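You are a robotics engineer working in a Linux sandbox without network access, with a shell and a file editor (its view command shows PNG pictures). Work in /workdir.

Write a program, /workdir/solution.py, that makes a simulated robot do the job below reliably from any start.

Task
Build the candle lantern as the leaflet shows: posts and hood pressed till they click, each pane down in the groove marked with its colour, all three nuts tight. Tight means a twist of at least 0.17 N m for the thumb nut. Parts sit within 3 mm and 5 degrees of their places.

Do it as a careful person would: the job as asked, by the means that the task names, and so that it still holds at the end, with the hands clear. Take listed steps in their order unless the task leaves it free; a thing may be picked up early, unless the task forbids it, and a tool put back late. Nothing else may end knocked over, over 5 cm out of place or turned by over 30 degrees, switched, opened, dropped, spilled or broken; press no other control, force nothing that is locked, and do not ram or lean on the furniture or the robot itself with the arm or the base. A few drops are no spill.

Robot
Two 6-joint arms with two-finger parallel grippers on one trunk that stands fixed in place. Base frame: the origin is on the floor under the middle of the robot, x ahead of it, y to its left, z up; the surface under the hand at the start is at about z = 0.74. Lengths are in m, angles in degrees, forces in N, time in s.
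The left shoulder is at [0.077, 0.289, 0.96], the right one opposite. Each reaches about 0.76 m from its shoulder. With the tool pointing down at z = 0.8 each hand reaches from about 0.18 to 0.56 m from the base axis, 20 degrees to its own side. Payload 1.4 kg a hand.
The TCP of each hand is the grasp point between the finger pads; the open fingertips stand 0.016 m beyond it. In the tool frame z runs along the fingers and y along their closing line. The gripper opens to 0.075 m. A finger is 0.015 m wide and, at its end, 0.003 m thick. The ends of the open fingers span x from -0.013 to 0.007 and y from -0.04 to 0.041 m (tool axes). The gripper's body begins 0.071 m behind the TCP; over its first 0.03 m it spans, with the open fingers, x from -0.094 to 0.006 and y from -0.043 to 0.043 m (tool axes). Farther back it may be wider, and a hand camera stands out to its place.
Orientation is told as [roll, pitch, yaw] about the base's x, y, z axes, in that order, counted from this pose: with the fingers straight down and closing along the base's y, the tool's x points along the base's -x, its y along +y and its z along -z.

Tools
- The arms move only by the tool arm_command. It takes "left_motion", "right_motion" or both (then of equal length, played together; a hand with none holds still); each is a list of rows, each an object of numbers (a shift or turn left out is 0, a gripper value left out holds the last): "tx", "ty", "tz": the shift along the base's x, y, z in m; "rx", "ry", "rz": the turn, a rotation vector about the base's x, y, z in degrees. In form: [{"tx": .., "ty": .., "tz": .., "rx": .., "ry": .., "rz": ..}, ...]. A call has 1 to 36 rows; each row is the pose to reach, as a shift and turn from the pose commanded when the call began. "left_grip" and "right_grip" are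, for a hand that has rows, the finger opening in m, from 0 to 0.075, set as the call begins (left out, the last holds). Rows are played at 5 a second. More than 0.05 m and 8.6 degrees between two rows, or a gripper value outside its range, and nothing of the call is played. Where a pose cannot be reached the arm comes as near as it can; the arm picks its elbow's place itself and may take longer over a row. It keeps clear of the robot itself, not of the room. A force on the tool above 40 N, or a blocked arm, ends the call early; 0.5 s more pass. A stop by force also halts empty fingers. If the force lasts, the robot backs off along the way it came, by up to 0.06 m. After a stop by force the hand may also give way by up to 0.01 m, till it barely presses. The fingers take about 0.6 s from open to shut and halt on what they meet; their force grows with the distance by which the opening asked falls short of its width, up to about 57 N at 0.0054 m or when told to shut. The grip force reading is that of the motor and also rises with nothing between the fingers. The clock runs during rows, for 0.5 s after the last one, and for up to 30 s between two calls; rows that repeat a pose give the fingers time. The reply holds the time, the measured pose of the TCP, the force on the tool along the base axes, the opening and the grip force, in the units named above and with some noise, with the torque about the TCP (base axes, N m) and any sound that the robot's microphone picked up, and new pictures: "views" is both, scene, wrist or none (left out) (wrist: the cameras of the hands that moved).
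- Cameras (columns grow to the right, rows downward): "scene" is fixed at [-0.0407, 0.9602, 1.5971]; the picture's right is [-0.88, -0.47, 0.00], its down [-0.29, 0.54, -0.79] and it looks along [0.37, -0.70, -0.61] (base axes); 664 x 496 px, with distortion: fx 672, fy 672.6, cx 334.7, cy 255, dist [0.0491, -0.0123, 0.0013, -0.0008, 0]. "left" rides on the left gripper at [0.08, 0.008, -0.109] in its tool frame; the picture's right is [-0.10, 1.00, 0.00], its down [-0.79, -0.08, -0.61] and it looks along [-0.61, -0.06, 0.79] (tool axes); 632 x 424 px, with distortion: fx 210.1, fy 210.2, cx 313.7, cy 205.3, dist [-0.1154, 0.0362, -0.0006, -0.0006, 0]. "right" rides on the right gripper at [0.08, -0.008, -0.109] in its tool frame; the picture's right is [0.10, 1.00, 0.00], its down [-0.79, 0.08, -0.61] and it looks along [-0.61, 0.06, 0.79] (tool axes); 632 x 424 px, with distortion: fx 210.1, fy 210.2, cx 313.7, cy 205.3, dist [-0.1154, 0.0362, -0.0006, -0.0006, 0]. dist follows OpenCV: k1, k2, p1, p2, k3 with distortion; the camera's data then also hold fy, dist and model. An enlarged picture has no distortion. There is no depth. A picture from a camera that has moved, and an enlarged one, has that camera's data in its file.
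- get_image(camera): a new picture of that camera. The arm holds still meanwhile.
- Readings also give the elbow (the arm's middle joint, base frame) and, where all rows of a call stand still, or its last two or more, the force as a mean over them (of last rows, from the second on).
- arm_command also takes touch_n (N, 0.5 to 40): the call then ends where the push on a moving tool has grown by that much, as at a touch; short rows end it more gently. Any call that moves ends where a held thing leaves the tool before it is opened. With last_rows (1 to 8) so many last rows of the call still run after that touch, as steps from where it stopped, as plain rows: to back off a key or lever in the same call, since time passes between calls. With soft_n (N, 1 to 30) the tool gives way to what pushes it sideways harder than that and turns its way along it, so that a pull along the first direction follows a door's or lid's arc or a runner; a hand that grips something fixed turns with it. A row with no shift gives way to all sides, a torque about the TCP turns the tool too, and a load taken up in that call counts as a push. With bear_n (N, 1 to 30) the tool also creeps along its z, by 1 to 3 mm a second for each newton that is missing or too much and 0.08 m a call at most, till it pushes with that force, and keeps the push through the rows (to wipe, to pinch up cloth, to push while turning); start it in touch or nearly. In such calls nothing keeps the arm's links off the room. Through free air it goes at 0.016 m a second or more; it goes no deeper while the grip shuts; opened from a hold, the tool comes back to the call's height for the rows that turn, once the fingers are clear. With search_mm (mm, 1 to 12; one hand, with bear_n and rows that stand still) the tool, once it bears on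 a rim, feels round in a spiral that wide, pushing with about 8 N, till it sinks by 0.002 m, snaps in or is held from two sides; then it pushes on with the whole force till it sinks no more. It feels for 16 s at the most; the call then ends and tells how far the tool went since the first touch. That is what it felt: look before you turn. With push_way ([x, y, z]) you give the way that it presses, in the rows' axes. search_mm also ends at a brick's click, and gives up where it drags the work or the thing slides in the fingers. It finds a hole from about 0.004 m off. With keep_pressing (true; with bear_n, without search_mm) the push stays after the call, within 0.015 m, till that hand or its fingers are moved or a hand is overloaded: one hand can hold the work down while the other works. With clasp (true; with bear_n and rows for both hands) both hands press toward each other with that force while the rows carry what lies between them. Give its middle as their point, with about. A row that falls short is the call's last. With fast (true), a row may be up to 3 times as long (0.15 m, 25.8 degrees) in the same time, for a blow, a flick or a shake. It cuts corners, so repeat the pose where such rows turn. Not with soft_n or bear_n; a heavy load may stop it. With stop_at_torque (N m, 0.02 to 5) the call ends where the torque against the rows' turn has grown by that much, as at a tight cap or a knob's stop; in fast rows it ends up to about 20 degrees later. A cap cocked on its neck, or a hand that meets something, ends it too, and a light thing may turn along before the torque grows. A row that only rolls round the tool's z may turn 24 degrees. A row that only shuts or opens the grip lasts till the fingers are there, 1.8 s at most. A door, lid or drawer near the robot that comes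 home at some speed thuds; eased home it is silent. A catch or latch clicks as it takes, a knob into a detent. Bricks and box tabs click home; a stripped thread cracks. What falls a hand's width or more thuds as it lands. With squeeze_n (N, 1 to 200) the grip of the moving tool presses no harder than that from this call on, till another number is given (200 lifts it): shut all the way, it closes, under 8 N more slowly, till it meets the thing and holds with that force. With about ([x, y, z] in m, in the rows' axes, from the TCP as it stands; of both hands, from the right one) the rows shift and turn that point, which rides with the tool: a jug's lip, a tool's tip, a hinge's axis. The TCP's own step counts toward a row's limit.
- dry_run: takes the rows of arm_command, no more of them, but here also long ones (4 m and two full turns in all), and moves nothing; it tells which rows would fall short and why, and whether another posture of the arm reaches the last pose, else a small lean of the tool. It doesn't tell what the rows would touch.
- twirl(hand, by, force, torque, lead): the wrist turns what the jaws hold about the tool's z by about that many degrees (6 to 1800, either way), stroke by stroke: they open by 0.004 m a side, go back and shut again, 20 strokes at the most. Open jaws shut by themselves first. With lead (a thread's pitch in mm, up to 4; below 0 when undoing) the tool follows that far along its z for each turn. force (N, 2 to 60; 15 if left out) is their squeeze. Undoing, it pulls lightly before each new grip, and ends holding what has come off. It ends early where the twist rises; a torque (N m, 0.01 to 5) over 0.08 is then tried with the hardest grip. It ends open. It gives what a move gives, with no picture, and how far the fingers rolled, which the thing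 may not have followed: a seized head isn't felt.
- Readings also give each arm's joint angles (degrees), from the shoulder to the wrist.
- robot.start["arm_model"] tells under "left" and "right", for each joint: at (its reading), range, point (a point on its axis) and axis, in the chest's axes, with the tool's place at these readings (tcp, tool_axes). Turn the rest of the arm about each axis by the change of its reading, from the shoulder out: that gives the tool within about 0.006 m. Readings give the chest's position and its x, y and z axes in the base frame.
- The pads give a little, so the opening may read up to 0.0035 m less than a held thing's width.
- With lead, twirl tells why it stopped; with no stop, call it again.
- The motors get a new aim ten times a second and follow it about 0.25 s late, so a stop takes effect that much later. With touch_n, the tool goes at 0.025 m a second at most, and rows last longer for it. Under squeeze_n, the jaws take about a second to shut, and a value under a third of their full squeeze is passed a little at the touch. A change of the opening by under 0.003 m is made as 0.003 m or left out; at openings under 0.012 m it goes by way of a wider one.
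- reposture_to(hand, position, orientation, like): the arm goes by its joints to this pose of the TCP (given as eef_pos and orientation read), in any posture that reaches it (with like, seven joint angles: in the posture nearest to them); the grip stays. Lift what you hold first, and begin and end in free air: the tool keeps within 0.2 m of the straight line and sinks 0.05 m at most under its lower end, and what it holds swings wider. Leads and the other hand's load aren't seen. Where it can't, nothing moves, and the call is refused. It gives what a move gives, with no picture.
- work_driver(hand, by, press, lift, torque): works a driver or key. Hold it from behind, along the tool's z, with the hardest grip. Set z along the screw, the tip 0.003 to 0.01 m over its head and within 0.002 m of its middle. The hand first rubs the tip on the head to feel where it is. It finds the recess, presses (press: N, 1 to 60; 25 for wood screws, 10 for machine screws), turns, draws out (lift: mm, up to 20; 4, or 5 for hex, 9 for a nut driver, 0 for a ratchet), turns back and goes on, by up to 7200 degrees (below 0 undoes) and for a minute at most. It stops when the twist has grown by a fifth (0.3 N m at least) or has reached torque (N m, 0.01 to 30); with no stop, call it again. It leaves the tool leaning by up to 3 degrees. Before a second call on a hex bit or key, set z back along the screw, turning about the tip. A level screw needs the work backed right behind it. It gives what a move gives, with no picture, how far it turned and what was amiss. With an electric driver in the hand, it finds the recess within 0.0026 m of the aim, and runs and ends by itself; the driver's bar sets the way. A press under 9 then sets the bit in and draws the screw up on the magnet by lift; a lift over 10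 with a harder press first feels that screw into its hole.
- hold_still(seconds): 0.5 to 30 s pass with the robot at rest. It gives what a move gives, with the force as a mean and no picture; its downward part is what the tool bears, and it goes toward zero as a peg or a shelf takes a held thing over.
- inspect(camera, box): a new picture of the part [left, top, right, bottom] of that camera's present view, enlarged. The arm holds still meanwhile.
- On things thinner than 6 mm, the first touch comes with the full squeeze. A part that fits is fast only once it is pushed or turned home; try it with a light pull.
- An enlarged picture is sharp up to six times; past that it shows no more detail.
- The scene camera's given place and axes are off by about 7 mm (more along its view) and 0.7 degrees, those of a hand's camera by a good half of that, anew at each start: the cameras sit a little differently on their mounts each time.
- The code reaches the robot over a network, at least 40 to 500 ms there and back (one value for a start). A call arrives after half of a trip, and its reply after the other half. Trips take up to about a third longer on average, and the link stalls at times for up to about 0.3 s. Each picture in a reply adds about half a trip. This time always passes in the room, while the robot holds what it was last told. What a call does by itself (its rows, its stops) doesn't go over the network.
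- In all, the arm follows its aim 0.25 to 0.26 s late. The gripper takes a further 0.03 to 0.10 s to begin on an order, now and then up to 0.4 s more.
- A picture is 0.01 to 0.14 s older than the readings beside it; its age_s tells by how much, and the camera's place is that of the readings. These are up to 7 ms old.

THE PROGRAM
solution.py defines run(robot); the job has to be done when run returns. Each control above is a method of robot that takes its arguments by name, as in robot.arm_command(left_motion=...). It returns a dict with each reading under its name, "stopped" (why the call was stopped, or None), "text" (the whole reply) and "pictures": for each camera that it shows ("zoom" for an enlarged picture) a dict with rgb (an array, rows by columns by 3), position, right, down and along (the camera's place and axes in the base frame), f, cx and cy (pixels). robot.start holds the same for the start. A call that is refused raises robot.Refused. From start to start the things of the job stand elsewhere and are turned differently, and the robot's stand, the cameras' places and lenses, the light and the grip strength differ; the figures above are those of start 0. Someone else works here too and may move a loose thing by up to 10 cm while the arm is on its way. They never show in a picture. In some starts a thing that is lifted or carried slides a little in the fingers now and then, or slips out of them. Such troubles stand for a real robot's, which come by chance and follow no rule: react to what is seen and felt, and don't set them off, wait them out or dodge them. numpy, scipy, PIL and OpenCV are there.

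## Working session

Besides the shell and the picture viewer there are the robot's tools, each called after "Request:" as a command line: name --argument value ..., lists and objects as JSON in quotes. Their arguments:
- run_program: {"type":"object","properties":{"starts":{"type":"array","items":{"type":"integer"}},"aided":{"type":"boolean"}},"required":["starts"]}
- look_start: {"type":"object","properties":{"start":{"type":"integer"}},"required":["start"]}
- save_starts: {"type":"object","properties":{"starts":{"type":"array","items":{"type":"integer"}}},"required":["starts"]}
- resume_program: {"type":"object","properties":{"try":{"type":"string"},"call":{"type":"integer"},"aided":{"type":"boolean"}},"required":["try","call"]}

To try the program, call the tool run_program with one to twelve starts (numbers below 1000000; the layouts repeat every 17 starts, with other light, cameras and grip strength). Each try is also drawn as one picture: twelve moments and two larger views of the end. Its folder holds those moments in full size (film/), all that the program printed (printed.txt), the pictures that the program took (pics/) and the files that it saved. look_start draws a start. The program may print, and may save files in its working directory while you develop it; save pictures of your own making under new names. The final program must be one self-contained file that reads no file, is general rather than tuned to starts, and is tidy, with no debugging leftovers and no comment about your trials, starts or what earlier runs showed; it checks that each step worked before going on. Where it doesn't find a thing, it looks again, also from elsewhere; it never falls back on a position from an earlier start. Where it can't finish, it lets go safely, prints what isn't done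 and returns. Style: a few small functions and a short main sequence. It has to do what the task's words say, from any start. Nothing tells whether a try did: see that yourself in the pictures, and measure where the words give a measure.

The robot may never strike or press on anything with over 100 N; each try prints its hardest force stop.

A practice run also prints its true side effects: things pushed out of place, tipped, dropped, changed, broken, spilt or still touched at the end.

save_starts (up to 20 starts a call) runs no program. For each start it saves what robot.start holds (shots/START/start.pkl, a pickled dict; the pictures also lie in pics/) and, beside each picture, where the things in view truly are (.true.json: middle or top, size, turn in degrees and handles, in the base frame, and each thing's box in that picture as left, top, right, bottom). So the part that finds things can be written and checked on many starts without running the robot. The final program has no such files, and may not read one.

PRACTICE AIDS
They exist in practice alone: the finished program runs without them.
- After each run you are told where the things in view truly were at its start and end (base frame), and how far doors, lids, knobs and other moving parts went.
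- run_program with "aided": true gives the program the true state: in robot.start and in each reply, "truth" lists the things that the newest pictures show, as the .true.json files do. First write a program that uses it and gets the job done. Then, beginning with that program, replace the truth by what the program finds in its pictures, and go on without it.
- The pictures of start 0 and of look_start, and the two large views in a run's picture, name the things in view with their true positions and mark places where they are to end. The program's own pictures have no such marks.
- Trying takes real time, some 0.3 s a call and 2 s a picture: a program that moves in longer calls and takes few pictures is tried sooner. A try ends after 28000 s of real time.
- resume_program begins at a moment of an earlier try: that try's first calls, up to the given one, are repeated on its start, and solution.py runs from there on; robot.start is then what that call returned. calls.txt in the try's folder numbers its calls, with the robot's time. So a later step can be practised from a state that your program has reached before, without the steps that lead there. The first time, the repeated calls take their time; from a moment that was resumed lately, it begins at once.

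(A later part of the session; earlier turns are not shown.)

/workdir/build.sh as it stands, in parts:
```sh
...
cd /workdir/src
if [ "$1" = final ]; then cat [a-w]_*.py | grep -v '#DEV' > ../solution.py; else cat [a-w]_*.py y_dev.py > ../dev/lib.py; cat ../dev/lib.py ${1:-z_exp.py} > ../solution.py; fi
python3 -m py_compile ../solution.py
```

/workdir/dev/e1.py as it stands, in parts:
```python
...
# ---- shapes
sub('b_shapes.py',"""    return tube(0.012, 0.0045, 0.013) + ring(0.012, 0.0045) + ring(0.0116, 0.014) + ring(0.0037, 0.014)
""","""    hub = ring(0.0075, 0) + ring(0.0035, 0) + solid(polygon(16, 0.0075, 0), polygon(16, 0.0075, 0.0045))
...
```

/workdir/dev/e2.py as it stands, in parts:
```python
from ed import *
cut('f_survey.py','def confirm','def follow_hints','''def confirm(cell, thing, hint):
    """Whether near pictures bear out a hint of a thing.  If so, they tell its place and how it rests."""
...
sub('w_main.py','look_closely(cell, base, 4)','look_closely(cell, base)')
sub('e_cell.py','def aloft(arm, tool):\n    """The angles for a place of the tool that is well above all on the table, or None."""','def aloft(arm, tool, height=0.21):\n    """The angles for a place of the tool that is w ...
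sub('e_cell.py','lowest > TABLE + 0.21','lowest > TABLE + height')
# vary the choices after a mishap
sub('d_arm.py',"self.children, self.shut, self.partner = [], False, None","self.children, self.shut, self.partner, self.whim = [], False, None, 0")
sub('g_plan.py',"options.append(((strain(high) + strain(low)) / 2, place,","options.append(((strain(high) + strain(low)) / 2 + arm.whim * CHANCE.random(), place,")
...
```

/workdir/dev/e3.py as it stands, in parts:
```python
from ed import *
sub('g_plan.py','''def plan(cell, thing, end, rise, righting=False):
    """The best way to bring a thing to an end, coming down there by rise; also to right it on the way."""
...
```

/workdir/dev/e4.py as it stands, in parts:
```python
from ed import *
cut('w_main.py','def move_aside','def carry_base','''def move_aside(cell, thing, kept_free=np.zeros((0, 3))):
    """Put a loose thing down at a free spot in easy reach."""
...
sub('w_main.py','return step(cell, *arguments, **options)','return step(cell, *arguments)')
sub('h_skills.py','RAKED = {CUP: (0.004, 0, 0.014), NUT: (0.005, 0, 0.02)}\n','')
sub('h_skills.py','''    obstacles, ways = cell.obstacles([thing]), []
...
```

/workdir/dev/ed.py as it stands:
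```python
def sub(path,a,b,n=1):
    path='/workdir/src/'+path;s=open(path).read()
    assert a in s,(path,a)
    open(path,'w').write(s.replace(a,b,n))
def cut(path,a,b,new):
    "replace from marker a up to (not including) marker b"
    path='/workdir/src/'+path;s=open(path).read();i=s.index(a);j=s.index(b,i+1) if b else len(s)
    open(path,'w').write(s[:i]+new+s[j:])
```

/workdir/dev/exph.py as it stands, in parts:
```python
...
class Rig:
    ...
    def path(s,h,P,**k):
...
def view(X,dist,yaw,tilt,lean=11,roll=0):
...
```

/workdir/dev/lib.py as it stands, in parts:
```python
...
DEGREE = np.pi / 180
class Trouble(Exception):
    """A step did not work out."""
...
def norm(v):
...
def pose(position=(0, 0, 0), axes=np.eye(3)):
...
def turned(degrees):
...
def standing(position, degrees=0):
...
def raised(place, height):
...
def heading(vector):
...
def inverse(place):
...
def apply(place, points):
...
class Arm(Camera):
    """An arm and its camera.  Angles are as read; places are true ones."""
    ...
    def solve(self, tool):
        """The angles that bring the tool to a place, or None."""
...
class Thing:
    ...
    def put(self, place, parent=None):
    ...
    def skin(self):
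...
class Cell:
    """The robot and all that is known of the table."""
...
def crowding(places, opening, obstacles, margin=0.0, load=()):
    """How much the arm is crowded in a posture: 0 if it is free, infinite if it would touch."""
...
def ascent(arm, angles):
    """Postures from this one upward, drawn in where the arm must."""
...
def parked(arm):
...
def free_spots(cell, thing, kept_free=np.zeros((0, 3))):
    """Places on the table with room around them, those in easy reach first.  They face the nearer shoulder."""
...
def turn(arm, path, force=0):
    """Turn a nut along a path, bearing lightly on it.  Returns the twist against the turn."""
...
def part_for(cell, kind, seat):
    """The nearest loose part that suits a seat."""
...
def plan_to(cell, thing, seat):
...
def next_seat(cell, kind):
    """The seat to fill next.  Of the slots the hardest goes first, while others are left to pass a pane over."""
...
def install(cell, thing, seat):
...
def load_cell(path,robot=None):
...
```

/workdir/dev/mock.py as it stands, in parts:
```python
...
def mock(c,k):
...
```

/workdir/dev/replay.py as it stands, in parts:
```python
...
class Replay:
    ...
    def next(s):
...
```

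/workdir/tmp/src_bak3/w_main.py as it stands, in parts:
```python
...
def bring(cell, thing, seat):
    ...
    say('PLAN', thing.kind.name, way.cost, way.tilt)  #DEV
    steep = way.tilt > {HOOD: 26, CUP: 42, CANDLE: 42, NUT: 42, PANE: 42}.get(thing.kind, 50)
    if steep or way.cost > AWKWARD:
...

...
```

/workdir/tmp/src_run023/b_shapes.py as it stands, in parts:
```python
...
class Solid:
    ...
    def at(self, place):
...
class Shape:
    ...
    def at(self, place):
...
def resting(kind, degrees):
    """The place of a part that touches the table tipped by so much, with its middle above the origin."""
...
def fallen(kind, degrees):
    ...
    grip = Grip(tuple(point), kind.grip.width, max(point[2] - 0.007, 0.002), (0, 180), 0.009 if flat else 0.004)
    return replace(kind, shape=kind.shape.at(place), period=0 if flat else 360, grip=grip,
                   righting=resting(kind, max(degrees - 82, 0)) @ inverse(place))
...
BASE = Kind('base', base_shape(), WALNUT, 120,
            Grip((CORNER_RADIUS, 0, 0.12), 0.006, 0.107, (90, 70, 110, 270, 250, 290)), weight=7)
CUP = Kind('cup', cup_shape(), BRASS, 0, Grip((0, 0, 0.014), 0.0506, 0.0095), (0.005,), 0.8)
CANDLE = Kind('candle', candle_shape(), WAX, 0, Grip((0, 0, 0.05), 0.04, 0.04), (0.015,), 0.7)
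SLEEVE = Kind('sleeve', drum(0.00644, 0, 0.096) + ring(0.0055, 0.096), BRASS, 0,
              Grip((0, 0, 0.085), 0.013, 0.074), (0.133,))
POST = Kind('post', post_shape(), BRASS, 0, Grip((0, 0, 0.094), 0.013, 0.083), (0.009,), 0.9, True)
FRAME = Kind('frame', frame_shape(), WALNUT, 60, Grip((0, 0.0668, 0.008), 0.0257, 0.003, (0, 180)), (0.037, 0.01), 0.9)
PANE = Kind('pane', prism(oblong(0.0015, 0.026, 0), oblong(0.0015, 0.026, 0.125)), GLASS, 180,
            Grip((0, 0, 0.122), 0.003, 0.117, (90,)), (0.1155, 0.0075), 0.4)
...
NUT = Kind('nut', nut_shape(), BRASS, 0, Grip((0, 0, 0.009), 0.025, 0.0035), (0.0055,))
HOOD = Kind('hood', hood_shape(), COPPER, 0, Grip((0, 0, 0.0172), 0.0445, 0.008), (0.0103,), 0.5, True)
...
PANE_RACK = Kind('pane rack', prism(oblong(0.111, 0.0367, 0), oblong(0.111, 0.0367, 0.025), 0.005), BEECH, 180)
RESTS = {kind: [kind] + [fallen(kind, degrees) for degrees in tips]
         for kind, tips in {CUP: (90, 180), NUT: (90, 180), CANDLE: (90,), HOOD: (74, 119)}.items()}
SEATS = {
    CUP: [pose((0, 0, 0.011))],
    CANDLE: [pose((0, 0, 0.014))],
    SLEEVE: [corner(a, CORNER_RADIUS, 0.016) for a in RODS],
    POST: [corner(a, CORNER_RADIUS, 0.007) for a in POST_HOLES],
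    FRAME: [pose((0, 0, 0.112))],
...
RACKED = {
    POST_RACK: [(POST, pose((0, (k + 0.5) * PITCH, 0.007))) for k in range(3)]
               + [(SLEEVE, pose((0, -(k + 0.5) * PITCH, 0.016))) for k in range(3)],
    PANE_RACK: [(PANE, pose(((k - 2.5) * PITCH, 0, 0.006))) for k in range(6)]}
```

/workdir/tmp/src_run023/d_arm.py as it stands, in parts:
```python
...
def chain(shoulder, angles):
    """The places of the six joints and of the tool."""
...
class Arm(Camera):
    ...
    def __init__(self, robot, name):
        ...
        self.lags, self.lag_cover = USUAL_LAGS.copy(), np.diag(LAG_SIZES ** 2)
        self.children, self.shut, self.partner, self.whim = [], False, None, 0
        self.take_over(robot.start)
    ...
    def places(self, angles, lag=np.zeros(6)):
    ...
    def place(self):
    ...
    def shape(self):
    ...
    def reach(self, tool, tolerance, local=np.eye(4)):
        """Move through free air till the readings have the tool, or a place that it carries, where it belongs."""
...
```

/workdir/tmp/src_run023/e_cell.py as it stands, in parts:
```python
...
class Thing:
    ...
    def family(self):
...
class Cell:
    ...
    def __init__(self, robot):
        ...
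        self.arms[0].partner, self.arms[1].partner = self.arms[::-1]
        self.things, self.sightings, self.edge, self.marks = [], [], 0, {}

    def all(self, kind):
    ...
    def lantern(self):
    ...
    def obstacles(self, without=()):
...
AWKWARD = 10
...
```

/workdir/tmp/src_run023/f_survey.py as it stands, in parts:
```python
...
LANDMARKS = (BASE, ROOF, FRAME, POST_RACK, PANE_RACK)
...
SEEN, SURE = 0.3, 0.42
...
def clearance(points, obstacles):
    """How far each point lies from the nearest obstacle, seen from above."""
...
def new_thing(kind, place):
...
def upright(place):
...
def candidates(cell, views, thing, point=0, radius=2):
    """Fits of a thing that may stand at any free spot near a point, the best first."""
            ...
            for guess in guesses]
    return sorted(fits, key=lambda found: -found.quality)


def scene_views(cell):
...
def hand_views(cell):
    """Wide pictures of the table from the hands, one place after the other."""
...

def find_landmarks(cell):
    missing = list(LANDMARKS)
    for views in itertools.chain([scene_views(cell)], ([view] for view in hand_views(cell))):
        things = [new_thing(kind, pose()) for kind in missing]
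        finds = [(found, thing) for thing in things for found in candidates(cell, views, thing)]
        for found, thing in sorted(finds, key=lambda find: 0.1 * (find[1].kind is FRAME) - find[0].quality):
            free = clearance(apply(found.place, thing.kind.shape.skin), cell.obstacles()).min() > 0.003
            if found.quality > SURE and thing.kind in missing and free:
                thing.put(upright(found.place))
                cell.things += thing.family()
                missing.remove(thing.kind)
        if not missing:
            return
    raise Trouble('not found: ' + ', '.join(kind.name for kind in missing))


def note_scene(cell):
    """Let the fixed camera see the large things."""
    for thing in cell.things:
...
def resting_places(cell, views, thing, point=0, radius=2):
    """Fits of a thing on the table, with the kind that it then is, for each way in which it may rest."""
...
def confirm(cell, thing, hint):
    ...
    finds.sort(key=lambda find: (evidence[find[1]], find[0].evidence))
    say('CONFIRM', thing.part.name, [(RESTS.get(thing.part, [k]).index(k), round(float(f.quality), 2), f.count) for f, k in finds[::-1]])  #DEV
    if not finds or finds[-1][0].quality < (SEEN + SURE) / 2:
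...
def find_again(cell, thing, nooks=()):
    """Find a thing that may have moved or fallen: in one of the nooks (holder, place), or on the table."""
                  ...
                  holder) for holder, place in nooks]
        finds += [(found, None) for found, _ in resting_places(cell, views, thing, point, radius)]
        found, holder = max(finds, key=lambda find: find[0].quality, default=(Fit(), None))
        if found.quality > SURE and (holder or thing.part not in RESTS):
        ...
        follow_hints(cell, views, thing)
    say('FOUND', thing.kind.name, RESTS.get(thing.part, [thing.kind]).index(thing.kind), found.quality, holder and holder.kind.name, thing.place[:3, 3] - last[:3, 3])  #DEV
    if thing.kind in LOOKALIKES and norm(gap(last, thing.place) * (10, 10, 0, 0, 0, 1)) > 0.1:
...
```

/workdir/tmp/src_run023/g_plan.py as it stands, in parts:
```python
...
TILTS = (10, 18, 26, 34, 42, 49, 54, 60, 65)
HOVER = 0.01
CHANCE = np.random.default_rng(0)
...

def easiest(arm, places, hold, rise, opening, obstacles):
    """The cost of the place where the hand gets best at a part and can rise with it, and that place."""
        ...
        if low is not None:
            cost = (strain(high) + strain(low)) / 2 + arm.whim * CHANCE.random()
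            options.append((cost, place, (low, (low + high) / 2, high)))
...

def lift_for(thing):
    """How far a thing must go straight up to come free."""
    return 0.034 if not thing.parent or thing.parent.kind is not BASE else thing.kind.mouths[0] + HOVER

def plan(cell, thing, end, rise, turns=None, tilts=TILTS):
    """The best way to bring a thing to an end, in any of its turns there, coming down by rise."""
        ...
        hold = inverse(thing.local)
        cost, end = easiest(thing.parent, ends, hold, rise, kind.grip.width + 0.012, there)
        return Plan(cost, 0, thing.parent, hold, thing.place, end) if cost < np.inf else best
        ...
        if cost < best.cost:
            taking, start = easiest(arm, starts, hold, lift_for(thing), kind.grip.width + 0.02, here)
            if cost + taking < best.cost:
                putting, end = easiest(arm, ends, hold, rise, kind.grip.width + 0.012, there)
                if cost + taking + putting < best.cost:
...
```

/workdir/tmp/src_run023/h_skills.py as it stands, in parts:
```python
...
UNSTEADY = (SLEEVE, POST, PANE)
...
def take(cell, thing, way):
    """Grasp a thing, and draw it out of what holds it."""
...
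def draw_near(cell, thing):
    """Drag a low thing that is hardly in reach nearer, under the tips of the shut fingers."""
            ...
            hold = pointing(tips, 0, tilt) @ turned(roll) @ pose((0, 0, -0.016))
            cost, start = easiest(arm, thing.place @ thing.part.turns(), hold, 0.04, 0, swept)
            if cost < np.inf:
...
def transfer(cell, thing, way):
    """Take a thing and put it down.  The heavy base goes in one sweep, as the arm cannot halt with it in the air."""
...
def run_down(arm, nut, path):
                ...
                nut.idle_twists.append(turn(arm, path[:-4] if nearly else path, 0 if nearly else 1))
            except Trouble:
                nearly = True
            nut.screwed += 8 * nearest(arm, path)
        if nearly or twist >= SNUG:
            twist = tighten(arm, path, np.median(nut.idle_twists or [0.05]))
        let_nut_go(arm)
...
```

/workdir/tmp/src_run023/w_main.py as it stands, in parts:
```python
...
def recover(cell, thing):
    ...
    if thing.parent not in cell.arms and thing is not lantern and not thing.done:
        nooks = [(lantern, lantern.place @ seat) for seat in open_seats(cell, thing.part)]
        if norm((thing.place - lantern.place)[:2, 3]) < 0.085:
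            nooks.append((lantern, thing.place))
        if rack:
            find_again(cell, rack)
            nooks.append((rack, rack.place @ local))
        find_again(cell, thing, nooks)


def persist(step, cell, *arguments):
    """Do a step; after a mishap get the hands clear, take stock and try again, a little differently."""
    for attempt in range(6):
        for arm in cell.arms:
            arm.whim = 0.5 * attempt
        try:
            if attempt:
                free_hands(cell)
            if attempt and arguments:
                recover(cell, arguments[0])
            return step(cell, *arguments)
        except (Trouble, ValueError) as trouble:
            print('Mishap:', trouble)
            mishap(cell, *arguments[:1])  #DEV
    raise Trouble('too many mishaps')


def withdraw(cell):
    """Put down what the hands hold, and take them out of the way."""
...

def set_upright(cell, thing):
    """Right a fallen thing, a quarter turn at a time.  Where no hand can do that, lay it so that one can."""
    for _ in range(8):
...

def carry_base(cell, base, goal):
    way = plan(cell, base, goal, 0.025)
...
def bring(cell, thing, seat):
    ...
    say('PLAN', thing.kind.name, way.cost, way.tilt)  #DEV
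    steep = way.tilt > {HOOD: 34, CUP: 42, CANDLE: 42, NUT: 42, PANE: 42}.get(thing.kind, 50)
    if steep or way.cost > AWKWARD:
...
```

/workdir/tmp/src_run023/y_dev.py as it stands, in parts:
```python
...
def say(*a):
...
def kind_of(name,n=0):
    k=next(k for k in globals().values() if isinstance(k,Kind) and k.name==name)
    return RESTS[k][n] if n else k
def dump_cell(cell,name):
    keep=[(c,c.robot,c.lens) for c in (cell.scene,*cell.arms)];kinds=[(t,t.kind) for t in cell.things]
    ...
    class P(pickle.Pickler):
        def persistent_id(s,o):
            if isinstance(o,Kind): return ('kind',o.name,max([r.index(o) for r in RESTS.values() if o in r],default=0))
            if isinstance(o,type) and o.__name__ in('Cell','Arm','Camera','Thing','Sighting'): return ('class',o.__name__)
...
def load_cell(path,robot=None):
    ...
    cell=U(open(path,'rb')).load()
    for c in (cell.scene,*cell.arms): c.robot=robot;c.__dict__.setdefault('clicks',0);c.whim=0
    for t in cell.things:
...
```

```bash
cd /workdir/dev && python3 - <<'E'
from ed import *
sub('g_plan.py',"    return 0.034 if not thing.parent or thing.parent.kind is not BASE else thing.kind.mouths[0] + HOVER",
"    return thing.kind.mouths[0] + HOVER if thing.parent is cell.lantern else 0.034")
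sub('g_plan.py','def lift_for(thing)','def lift_for(cell, thing)')
sub('g_plan.py','lift_for(thing), kind','lift_for(cell, thing), kind')
sub('h_skills.py','lift_for(thing)','lift_for(cell, thing)')
# rests
sub('b_shapes.py','''RESTS = {kind: [kind] + [fallen(kind, degrees) for degrees in tips]
         for kind, tips in {CUP: (90, 180), NUT: (90, 180), CANDLE: (90,), HOOD: (74, 119)}.items()}
''','''TIPS = {CUP: (0, 90, 180), NUT: (0, 90, 180), CANDLE: (0, 90), HOOD: (0, 74, 119), SLEEVE: (90,), POST: (90,), PANE: ()}
RESTS = {kind: [fallen(kind, degrees) if degrees else kind for degrees in tips] for kind, tips in TIPS.items()}
''')
sub('f_survey.py',"    return sorted(fits, key=lambda found: -found.quality)\n","    return sorted((found for found in fits if found.count > 45), key=lambda found: -found.quality)\n")
cut('f_survey.py','def find_landmarks','def note_scene','''def find_landmarks(cell):
    """Search view after view.  A good fit outdoes poorer ones of the same thing or at the same place."""
    finds, doubtful = [], LANDMARKS
    for count, views in enumerate(itertools.chain([scene_views(cell)], ([view] for view in hand_views(cell)))):
        cell.things, qualities = [], {}
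        finds += [(found, kind) for kind in doubtful for found in candidates(cell, views, new_thing(kind, pose()))]
        for found, kind in sorted(finds, key=lambda find: 0.1 * (find[1] is FRAME) - find[0].quality):
            free = clearance(apply(found.place, kind.shape.skin), cell.obstacles()).min() > 0.003
            if found.quality > SURE and kind not in qualities and free:
                cell.things += new_thing(kind, upright(found.place)).family()
                qualities[kind] = found.quality
        doubtful = [kind for kind in LANDMARKS if qualities.get(kind, 0) < (0.6 if count < 2 + cell.retries else SURE)]
        if not doubtful:
            return
    raise Trouble('not found: ' + ', '.join(kind.name for kind in doubtful))


''')
sub('e_cell.py','self.things, self.sightings, self.edge, self.marks = [], [], 0, {}','self.things, self.sightings, self.edge, self.marks, self.retries = [], [], 0, {}, 0')
sub('f_survey.py',"        finds += [(found, None) for found, _ in resting_places(cell, views, thing, point, radius)]\n",
"""        if all(found.quality < SURE for found, _ in finds):
            finds = [(found, None) for found, _ in resting_places(cell, views, thing, point, radius)]
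""")
sub('f_survey.py',"RESTS.get(thing.part, [thing.kind]).index(thing.kind)","rest_index(thing.kind)")
sub('f_survey.py',"RESTS.get(thing.part, [k]).index(k)","rest_index(k)")
cut('w_main.py','        nooks = [(lantern, lantern.place @ seat)','def withdraw','''        nooks = [(lantern, lantern.place @ seat) for seat in open_seats(cell, thing.part)]
        if norm((thing.place - lantern.place)[:2, 3]) < 0.085:
            nooks.append((lantern, thing.place))
        if rack:
            find_again(cell, rack)
            nooks.append((rack, rack.place @ local))
        near = [(holder, place) for holder, place in nooks if norm((place - thing.place)[:2, 3]) < 0.04]
        find_again(cell, thing, near if cell.retries % 3 else ())


def persist(step, cell, *arguments):
    """Do a step; after a mishap get the hands clear, take stock and try again, a little differently."""
    for cell.retries in range(7):
        try:
            if cell.retries:
                free_hands(cell)
            if cell.retries and arguments:
                recover(cell, arguments[0])
            return step(cell, *arguments)
        except Exception as trouble:
            print('Mishap:', trouble)
            mishap(cell, *arguments[:1])  #DEV
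    raise Trouble('too many mishaps')


''')
sub('w_main.py','for cell.retries in range(7):\n        try:','for attempt in range(7):\n        cell.retries = attempt\n        try:')
sub('w_main.py','            if cell.retries:\n','            if attempt:\n');sub('w_main.py','if cell.retries and arguments','if attempt and arguments')
sub('d_arm.py','self.children, self.shut, self.partner, self.whim = [], False, None, 0','self.children, self.shut, self.partner = [], False, None')
sub('g_plan.py','def easiest(arm, places, hold, rise, opening, obstacles):','def easiest(cell, arm, places, hold, rise, opening, obstacles):')
sub('g_plan.py','arm.whim * CHANCE.random()','0.5 * cell.retries * CHANCE.random()')
sub('g_plan.py','easiest(thing.parent, ends','easiest(cell, thing.parent, ends');sub('g_plan.py','easiest(arm, starts','easiest(cell, arm, starts');sub('g_plan.py','easiest(arm, ends','easiest(cell, arm, ends')
sub('h_skills.py','easiest(arm, thing.place','easiest(cell, arm, thing.place')
sub('w_main.py','{HOOD: 34,','{HOOD: 26,')
sub('h_skills.py','''            except Trouble:
                nearly = True
''','''            except Trouble:
                nearly = True
                let_nut_go(arm)
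                arm.reach(arm.places(path[min(nearest(arm, path), len(path) - 5)])[-1], 0.0012)
''')
cut('w_main.py','def set_upright','def carry_base','''def take_upright(cell, thing, seat):
    """Take a lying sleeve or post so that it can go to its seat, if a hand can.  Returns whether it did."""
    lying = resting(thing.part, 90)
    turns = [turn @ inverse(lying) for turn in thing.part.turns()]
    way = plan(cell, thing, cell.lantern.place @ seat, thing.part.mouths[0] + HOVER, turns, (48, -34, -26))
    say('UPRIGHT', way.cost, way.tilt, way.arm and way.arm.name)  #DEV
    if way.cost < AWKWARD:
        take(cell, thing, way)
        thing.kind, thing.local = thing.part, thing.local @ lying
    return way.cost < AWKWARD


def set_upright(cell, thing, seat):
    """Right a fallen thing, a quarter turn at a time.  Where no hand can do that, lay it so that one can."""
    for _ in range(8):
        if thing.kind is thing.part or thing.part in UNSTEADY and take_upright(cell, thing, seat):
            return
        choices = [([turned(-20), turned(20)], TILTS), ([turned(-85), turned(85)], TILTS)]
        if thing.part not in UNSTEADY:
            choices.insert(0, ([turned(angle) @ thing.kind.righting for angle in range(0, 360, 15)], (48, -34)))
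        ways = (way_aside(cell, thing, turns=turns, tilts=tilts) for turns, tilts in choices)
        way = next((way for way in ways if way.cost < AWKWARD), None)
        if way:
            transfer(cell, thing, way)
            find_again(cell, thing)
        elif not thing.parent:
            draw_near(cell, thing)
    raise Trouble(f'the {thing.kind.name} does not stand up')


''')
sub('w_main.py','set_upright(cell, thing)\n','set_upright(cell, thing, seat)\n')
sub('y_dev.py','''    return RESTS[k][n] if n else k
''','''    return [x for x in RESTS[k] if x is not k][n-1] if n else k
def rest_index(o):
    return max([[k,*[x for x in r if x is not k]].index(o) for k,r in RESTS.items() if o in r],default=0)
''')
sub('y_dev.py',"max([r.index(o) for r in RESTS.values() if o in r],default=0))","rest_index(o))",2)
sub('y_dev.py',"c.whim=0","cell.retries=0")
E
cd /workdir && ./build.sh && grep -n "whim" src/*.py; cat dev/s27.py
```

```text
from mock import *
c=load_cell('/workdir/runs/020_start12/ck0096.cell');mock(c,0)
lib.say=lambda *a:None
for kind in RESTS:
    t=c.all(kind)[0];p=t.place
    for k in RESTS[kind][1:]:
        print(kind.name,k.period,end=': ')
        R=dict(turns=[turned(a)@k.righting for a in range(0,360,15)],tilts=(48,-34))
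        for a in ((0,60,120,180,240,300) if k.period else (0,)):
            t.kind=k;t.put(standing(p[:3,3],a));t0=time.time();w=way_aside(c,t,**R);s=''
            if w.cost>AWKWARD:
                w=way_aside(c,t,turns=[turned(a) for a in (-75,0,75)]);s='lay %.1f>'%w.cost
                if w.arm: t.put(w.end);w=way_aside(c,t,**R)
            print(a,s,round(w.cost,1),w.tilt,end=' | ')
        print(round(time.time()-t0,1))
    t.kind=kind;t.put(p)
```

```bash
cd /workdir/dev && cat > s30.py <<'E'
from mock import *
import copy
rng=np.random.default_rng(int(sys.argv[2]))
for n in range(6):
    c=load_cell(sorted(glob.glob(f'/workdir/runs/023_start{sys.argv[1]}/ck*.cell'))[3]);mock(c,0);notes=[]
    lib.say=lambda *a:notes.append(a) if a[0] in('WAY','ASIDE','RAKE','UPRIGHT') else None
    kind=(SLEEVE,POST)[n%2];seat=next_seat(c,kind);t=part_for(c,kind,seat);p=t.place[:3,3];t.kind=RESTS[kind][0]
    while True:
        t.put(standing(p+rng.normal(size=3)*.06,rng.uniform(0,360)))
        if clearance(t.skin,c.obstacles([t])).min()>.015 and t.skin[:,0].min()>c.edge: break
    print(kind.name,t.place[:2,3].round(2),round(heading(t.place[:3,0])),end=': ');t0=time.time()
    try: install(c,t,seat)
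    except Trouble as e: print('FAIL',e,end=' ')
    print(' '.join(f'U{a[1]:.1f}/{a[2]}' if a[0]=='UPRIGHT' else f'W{a[2]:.1f}' if a[0]=='WAY' else a[0][0]+str(min(a[3])) if a[0]=='ASIDE' else a[0] for a in notes),round(time.time()-t0),flush=True)
E
(python3 s30.py 206 1 > ../tmp/o1 2>&1 &  python3 s30.py 216 2 > ../tmp/o2 2>&1; wait); cut -c1-250 ../tmp/o1 ../tmp/o2
```

```text
sleeve [ 0.42 -0.17] -118: FAIL the sleeve does not stand up Uinf/90 A(3.0, 34) Uinf/90 A(0.57, 10) Uinf/90 A(0.57, 10) Uinf/90 A(0.57, 10) Uinf/90 A(0.57, 10) Uinf/90 A(0.57, 10) Uinf/90 A(0.57, 10) Uinf/90 A(0.57, 10) 5
post [ 0.43 -0.14] 56: Uinf/90 A(inf, 90) A(inf, 90) RAKE Uinf/90 A(inf, 90) A(0.8, 10) Uinf/90 A(0.92, 10) U4.3/48 W2.5 10
sleeve [ 0.49 -0.36] 41: Uinf/90 A(inf, 90) A(0.81, 10) U0.9/-26 W0.0 5
post [ 0.59 -0.06] 57: Uinf/90 A(inf, 90) A(8.32, 34) U1.4/-26 W0.5 5
sleeve [ 0.55 -0.11] -105: FAIL the sleeve does not stand up Uinf/90 A(inf, 90) A(inf, 90) Uinf/90 A(inf, 90) A(inf, 90) Uinf/90 A(inf, 90) A(inf, 90) Uinf/90 A(inf, 90) A(inf, 90) Uinf/90 A(inf, 90) A(inf, 90) Uinf/90 A(inf, 90) A(inf, 90) Uinf/90 A
post [0.6  0.03] 47: Uinf/90 A(inf, 90) A(3.29, 42) Uinf/90 A(0.92, 10) U4.3/48 W2.5 6
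sleeve [ 0.32 -0.17] -110: U1.4/-26 W0.0 4
post [0.57 0.01] -123: U4.7/48 W0.8 3
sleeve [ 0.46 -0.31] 8: Uinf/90 A(inf, 90) A(7.33, 42) Uinf/90 A(inf, 90) A(2.5, 26) U1.2/-26 W0.0 6
post [ 0.44 -0.1 ] -95: Uinf/90 A(inf, 90) A(6.74, 42) Uinf/90 A(7.07, 18) U4.6/48 W0.8 9
sleeve [ 0.46 -0.31] 118: FAIL out of reach Uinf/90 A(inf, 90) A(inf, 90) RAKE Uinf/90 A(inf, 90) A(inf, 90) RAKE Uinf/90 A(inf, 90) A(inf, 90) RAKE 14
post [ 0.33 -0.15] -105: U4.4/-34 W0.7 5
```

```bash
cd /workdir/dev && python3 - <<'E'
from ed import *
sub('b_shapes.py','period=0 if flat else 360,','period=0 if flat else 180 if kind is SLEEVE else 360,')
sub('b_shapes.py',"    return replace(kind, shape=kind.shape.at(place), period=0 if flat else 180 if kind is SLEEVE else 360, grip=grip,\n",
"    period = 0 if flat else 180 if kind is SLEEVE else 360\n    return replace(kind, shape=kind.shape.at(place), period=period, grip=grip,\n")
cut('w_main.py','    for _ in range(8):\n        if thing.kind is thing.part or','        ways = (way_aside','''    rod = thing.part in UNSTEADY
    for _ in range(8):
        if thing.kind is thing.part or rod and take_upright(cell, thing, seat):
            return
        choices = [([turned(180 * rod + side * angle) for side in (1, -1)], TILTS) for angle in (20, 85)]
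        if not rod:
            choices.insert(0, ([turned(angle) @ thing.kind.righting for angle in range(0, 360, 15)], (48, -34)))
''')
E
cd /workdir && ./build.sh && cd dev && (python3 s30.py 206 1 > ../tmp/o1 2>&1 &  python3 s30.py 216 2 > ../tmp/o2 2>&1; wait); cut -c1-200 ../tmp/o1 ../tmp/o2
cat > mockf.py <<'E'
"""mock with random troubles: looks for exceptions other than Trouble"""
from mock import *
import builtins,collections
k,seed=map(int,sys.argv[1:3]);rng=np.random.default_rng(seed)
c=load_cell(sorted(glob.glob(f'/workdir/runs/023_start{k}/ck*.cell'))[0]);mock(c,k)
lib.say=lambda *a:None;lib.print=lambda *a:None;where=collections.Counter()
cmd,cf=Arm.command,Cell.fit
def command(s,rows,**o):
    cmd(s,rows,**o)
    if rng.random()<.03:
        if s.children and rng.random()<.3: s.opening=0
        raise Trouble('stop')
def cfit(s,t,v,sp):
    f=cf(s,t,v,sp)
    if rng.random()<.03: f.quality=0
    return f
def again(cell,t,nooks=()):
    t.kind=t.part
    if nooks: t.put(nooks[0][1],nooks[0][0])
    elif t.home[0]: t.put(t.home[0].place@t.home[1],t.home[0])
    elif t.part is not BASE and clearance(t.skin,cell.obstacles([t])).min()<.01 and t.kind not in RACKED: t.put(next(free_spots(cell,t)))
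    else: t.put(upright(t.place))
Arm.command,Cell.fit,lib.find_again=command,cfit,again
def mishap(cell,t=None):
    e=sys.exc_info()[1];where[str(e)]+=1
    if not isinstance(e,Trouble): print(traceback.format_exc()[-700:])
    elif cell.retries>3: print('  late',cell.retries,t and t.kind.name,t and type(t.parent).__name__,e,[f.name for f in traceback.extract_tb(sys.exc_info()[2])][1:])
lib.mishap=mishap
try:
    set_up_base(c)
    for kind in SEATS: build(c,kind)
except Trouble as e: print('FAILED',e)
withdraw(c);print(k,seed,dict(where),[len(a.children) for a in c.arms],[parked(a) for a in c.arms])
E
(timeout 400 python3 mockf.py 216 1 > ../tmp/o1 2>&1 &  timeout 400 python3 mockf.py 208 2 > ../tmp/o2 2>&1; wait); cut -c1-400 ../tmp/o1 ../tmp/o2
```

```text
sleeve [ 0.42 -0.17] -118: Uinf/90 A(inf, 90) A(3.76, 34) U0.9/-26 W0.0 5
post [ 0.43 -0.14] 56: FAIL the post does not stand up Uinf/90 A(inf, 90) A(inf, 90) RAKE Uinf/90 A(0.57, 10) Uinf/90 A(0.57, 10) Uinf/90 A(0.57, 10) Uinf/90 A(0.57, 10) Uinf/90 A(0.57, 10) Uinf/90 A(
sleeve [ 0.49 -0.36] 41: FAIL the sleeve does not stand up Uinf/90 A(0.58, 10) Uinf/90 A(0.57, 10) Uinf/90 A(0.57, 10) Uinf/90 A(0.57, 10) Uinf/90 A(0.57, 10) Uinf/90 A(0.57, 10) Uinf/90 A(0.57, 10) U
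post [ 0.59 -0.06] 57: FAIL the post does not stand up Uinf/90 A(7.72, 34) Uinf/90 A(0.57, 10) Uinf/90 A(0.57, 10) Uinf/90 A(0.57, 10) Uinf/90 A(0.57, 10) Uinf/90 A(0.57, 10) Uinf/90 A(0.57, 10) Uinf/
sleeve [ 0.55 -0.11] -105: FAIL the sleeve does not stand up Uinf/90 A(inf, 90) A(inf, 90) Uinf/90 A(inf, 90) A(inf, 90) Uinf/90 A(inf, 90) A(inf, 90) Uinf/90 A(inf, 90) A(inf, 90) Uinf/90 A(inf, 90) 
post [0.6  0.03] 47: FAIL the post does not stand up Uinf/90 A(2.45, 42) Uinf/90 A(0.96, 26) Uinf/90 A(0.57, 10) Uinf/90 A(0.57, 10) Uinf/90 A(0.57, 10) Uinf/90 A(0.57, 10) Uinf/90 A(0.57, 10) Uinf/90
sleeve [ 0.32 -0.17] -110: U1.4/-26 W0.0 5
post [0.57 0.01] -123: U4.7/48 W0.8 4
sleeve [ 0.46 -0.31] 8: Uinf/90 A(6.38, 42) Uinf/90 A(0.75, 18) U3.3/48 W1.4 7
post [ 0.44 -0.1 ] -95: FAIL the post does not stand up Uinf/90 A(7.69, 42) Uinf/90 A(2.64, 34) Uinf/90 A(1.3, 34) Uinf/90 A(1.3, 34) Uinf/90 A(1.3, 34) Uinf/90 A(1.3, 34) Uinf/90 A(1.3, 34) Uinf/90 A
sleeve [ 0.46 -0.31] 118: Uinf/90 A(0.62, 10) U3.3/48 W1.4 5
post [ 0.33 -0.15] -105: U4.4/-34 W0.7 5
  late 4 post Arm no free way ['install', 'bring', 'insert', 'go_alone', 'travel', 'route']
  late 5 post Arm no free way ['install', 'bring', 'insert', 'go_alone', 'travel', 'route']
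  late 6 post Arm no free way ['install', 'bring', 'insert', 'go_alone', 'travel', 'route']
FAILED too many mishaps
216 1 {'stop': 4, 'no free way': 7} [0, 0] [np.True_, np.True_]
  late 4 frame Arm stop ['install', 'bring', 'insert', 'enter', 'line_up', 'reach', 'move', 'glide', 'play', 'command']
  late 4 nut Thing stop ['install', 'screw_down', 'run_down', 'let_nut_go', 'grip', 'command']
  late 5 nut Thing stop ['install', 'screw_down', 'run_down', 'let_nut_go', 'grip', 'command']
  late 4 nut NoneType stop ['install', 'bring', 'insert', 'rise_by', 'glide', 'play', 'command']
208 2 {'stop': 25} [0, 0] [np.True_, np.True_]
```

```bash
cd /workdir/dev && cat > s31.py <<'E'
from mock import *
c=load_cell(sorted(glob.glob(f'/workdir/runs/023_start{sys.argv[1]}/ck*.cell'))[3]);mock(c,0);lib.say=lambda *a:None
kind=POST;t=c.all(kind)[0];t.kind=RESTS[kind][0];lying=resting(kind,90);turns=[turn@inverse(lying) for turn in kind.turns()]
spot=next(free_spots(c,t));print(spot[:2,3])
for seat in SEATS[kind]:
  for tilt in (56,48,40,-18,-26,-34,-42):
    row=[]
    for h in range(0,360,30):
        t.put(spot@turned(h));row.append(plan(c,t,c.lantern.place@seat,.019,turns,(tilt,)).cost)
    print(tilt,np.round(row,1))
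E
sed -i "s/    elif cell.retries>3:/    elif 'free way' in str(e): dump_cell(cell,'nfw');print('nfw',t.kind.name,t.place[:3,3],[(a.name,a.place[:3,3],(a.angles\/DEGREE).round(),parked(a)) for a in cell.arms],cell.lantern.place[:3,3])\n    elif cell.retries>3:/" mockf.py
(python3 s31.py 206 > ../tmp/o1 2>&1 &  timeout 400 python3 mockf.py 216 1 > ../tmp/o2 2>&1; wait); cut -c1-400 ../tmp/o1; head -3 ../tmp/o2
```

```text
[ 0.4  -0.12]
56 [inf inf inf inf inf inf inf inf inf inf inf inf]
48 [2.5 2.8 8.4 inf inf inf inf inf inf inf 3.3 2.8]
40 [2.3 2.4 5.3 inf inf inf inf inf inf inf 2.9 2.5]
-18 [inf inf inf inf inf inf inf inf inf 4.7 1.8 inf]
-26 [inf inf inf inf inf inf inf inf inf 5.5 1.7 inf]
-34 [inf inf inf inf inf inf inf inf inf inf  2. inf]
-42 [inf inf inf inf inf inf inf inf inf inf 4.8 inf]
56 [inf inf inf inf inf inf inf inf inf inf inf inf]
48 [2.6 2.8 8.4 inf inf inf inf inf inf 2.4 2.5 2.8]
40 [2.3 2.5 5.4 inf inf inf inf inf inf 2.1 2.1 2.4]
-18 [inf inf inf inf inf inf inf inf inf 3.8 0.9 inf]
-26 [inf inf inf inf inf inf inf inf inf 5.  1.2 inf]
-34 [inf inf inf inf inf inf inf inf inf inf 1.5 inf]
-42 [inf inf inf inf inf inf inf inf inf inf 4.4 inf]
56 [inf inf inf inf inf inf inf inf inf inf inf inf]
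48 [inf inf inf inf inf inf inf inf inf inf inf inf]
40 [inf inf inf inf inf inf inf inf inf inf inf inf]
-18 [inf inf inf inf inf inf inf inf inf 5.4 2.5 inf]
-26 [inf inf inf inf inf inf inf inf inf 5.5 1.6 inf]
-34 [inf inf inf inf inf inf inf inf inf inf  2. inf]
-42 [inf inf inf inf inf inf inf inf inf inf 4.9 inf]
nfw post [ 0.391 -0.15   0.781] [('left', array([0.2454, 0.4659, 1.0066]), array([ 42.,   2.,   6., -14.,   0.,  -7.]), np.True_), ('right', array([ 0.3894, -0.1513,  0.8814]), array([ 22.,  19.,  16., -49.,   6.,  14.]), np.False_)] [0.39 0.04 0.74]
nfw post [ 0.391 -0.15   0.845] [('left', array([0.2454, 0.4659, 1.0066]), array([ 42.,   2.,   6., -14.,   0.,  -7.]), np.True_), ('right', array([ 0.3894, -0.1513,  0.9454]), array([ 22.,  16.,   5., -34.,   6.,  14.]), np.False_)] [0.39 0.04 0.74]
nfw post [ 0.391 -0.15   0.909] [('left', array([0.2454, 0.4659, 1.0066]), array([ 42.,   2.,   6., -14.,   0.,  -7.]), np.True_), ('right', array([ 0.3894, -0.1513,  1.0094]), array([ 22.,  16., -10., -20.,   6.,  14.]), np.False_)] [0.39 0.04 0.74]
```

```bash
cd /workdir/dev && ls nfw.cell ../tmp/nfw.cell 2>/dev/null; cat > s32.py <<'E'
from mock import *
c=load_cell(glob.glob('/workdir/*/nfw.cell')[0]);mock(c,0);lib.say=print
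arm=c.arms[1];t=arm.children[0];seat=open_seats(c,POST)[0];way=plan_to(c,t,seat);print(way.cost,[s[:2,3] for s in open_seats(c,POST)])
ang=arm.solve(raised(way.end,.019)@way.hold);print(ang/DEGREE)
ob=c.obstacles(arm.children);load=[b.at(t.local) for b in t.kind.shape.solids]
for a in ascent(arm,ang): print(arm.places(a)[-1][:3,3],(a/DEGREE).round(),crowding(arm.places(a),arm.opening,ob,0,load),crowding(arm.places(a),arm.opening,ob,0))
E
python3 s32.py
```

```text
../tmp/nfw.cell
0.0004456967110039052 [array([ 0.037 , -0.0641]), array([-0.074,  0.   ]), array([0.037 , 0.0641])]
[ 35.9032  50.4385 -31.9259 -33.5953   0.212   -4.3951]
[0.4547 0.0061 0.8664] [ 36.  50. -32. -34.   0.  -4.] inf 1.4013361662415518
[0.4547 0.0061 0.8824] [ 36.  50. -35. -30.   0.  -4.] inf 0.0
[0.4547 0.0061 0.8984] [ 36.  50. -39. -26.   0.  -4.] inf 0.0
[0.4547 0.0061 0.9144] [ 36.  51. -43. -22.   0.  -4.] inf 0.0
[0.4547 0.0061 0.9304] [ 36.  52. -49. -18.   0.  -4.] inf 0.0
[0.449  0.0018 0.9447] [ 36.  50. -49. -16.   0.  -4.] inf 0.0
[ 0.4433 -0.0026  0.959 ] [ 36.  48. -49. -14.   0.  -4.] 0.0 0.0
[ 0.4377 -0.007   0.9733] [ 36.  47. -50. -12.   0.  -4.] 0.0 0.0
[ 0.432  -0.0114  0.9876] [ 36.  46. -51.  -9.   0.  -4.] 0.0 0.0
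[ 0.4231 -0.0183  0.9989] [ 36.  42. -48.  -9.   0.  -4.] 0.0 0.0
[ 0.4142 -0.0253  1.0103] [ 36.  39. -46.  -9.   0.  -4.] 0.0 0.0
[ 0.4029 -0.034   1.0174] [ 36.  35. -40. -10.   0.  -4.] 0.0 0.0
[ 0.3939 -0.041   1.0287] [ 36.  33. -39.  -9.   0.  -4.] 0.0 0.0
[ 0.3826 -0.0497  1.0359] [ 36.  29. -35.  -9.   0.  -4.] 0.0 0.0
[ 0.3713 -0.0585  1.043 ] [ 35.  25. -31.  -9.   0.  -4.] 0.0 0.0
[ 0.36   -0.0673  1.0502] [ 35.  22. -28.  -9.   0.  -4.] 0.0 0.0
[ 0.3487 -0.0761  1.0573] [ 35.  19. -26.  -8.   0.  -4.] 0.0 0.0
[ 0.336  -0.0859  1.0573] [ 35.  15. -20.  -9.   0.  -4.] 0.0 0.0
[ 0.3247 -0.0946  1.0645] [ 35.  12. -18.  -8.   0.  -4.] 0.0 0.0
[ 0.3121 -0.1044  1.0645] [ 35.   8. -14.  -9.   0.  -4.] 0.0 0.0
[ 0.2994 -0.1143  1.0645] [ 35.   5. -10. -10.   0.  -4.] 0.0 0.0
[ 0.2868 -0.1241  1.0645] [ 35.   1.  -6. -10.   1.  -3.] 0.0 0.0
[ 0.2755 -0.1328  1.0717] [35. -1. -5. -8.  1. -3.] 0.0 0.0
```

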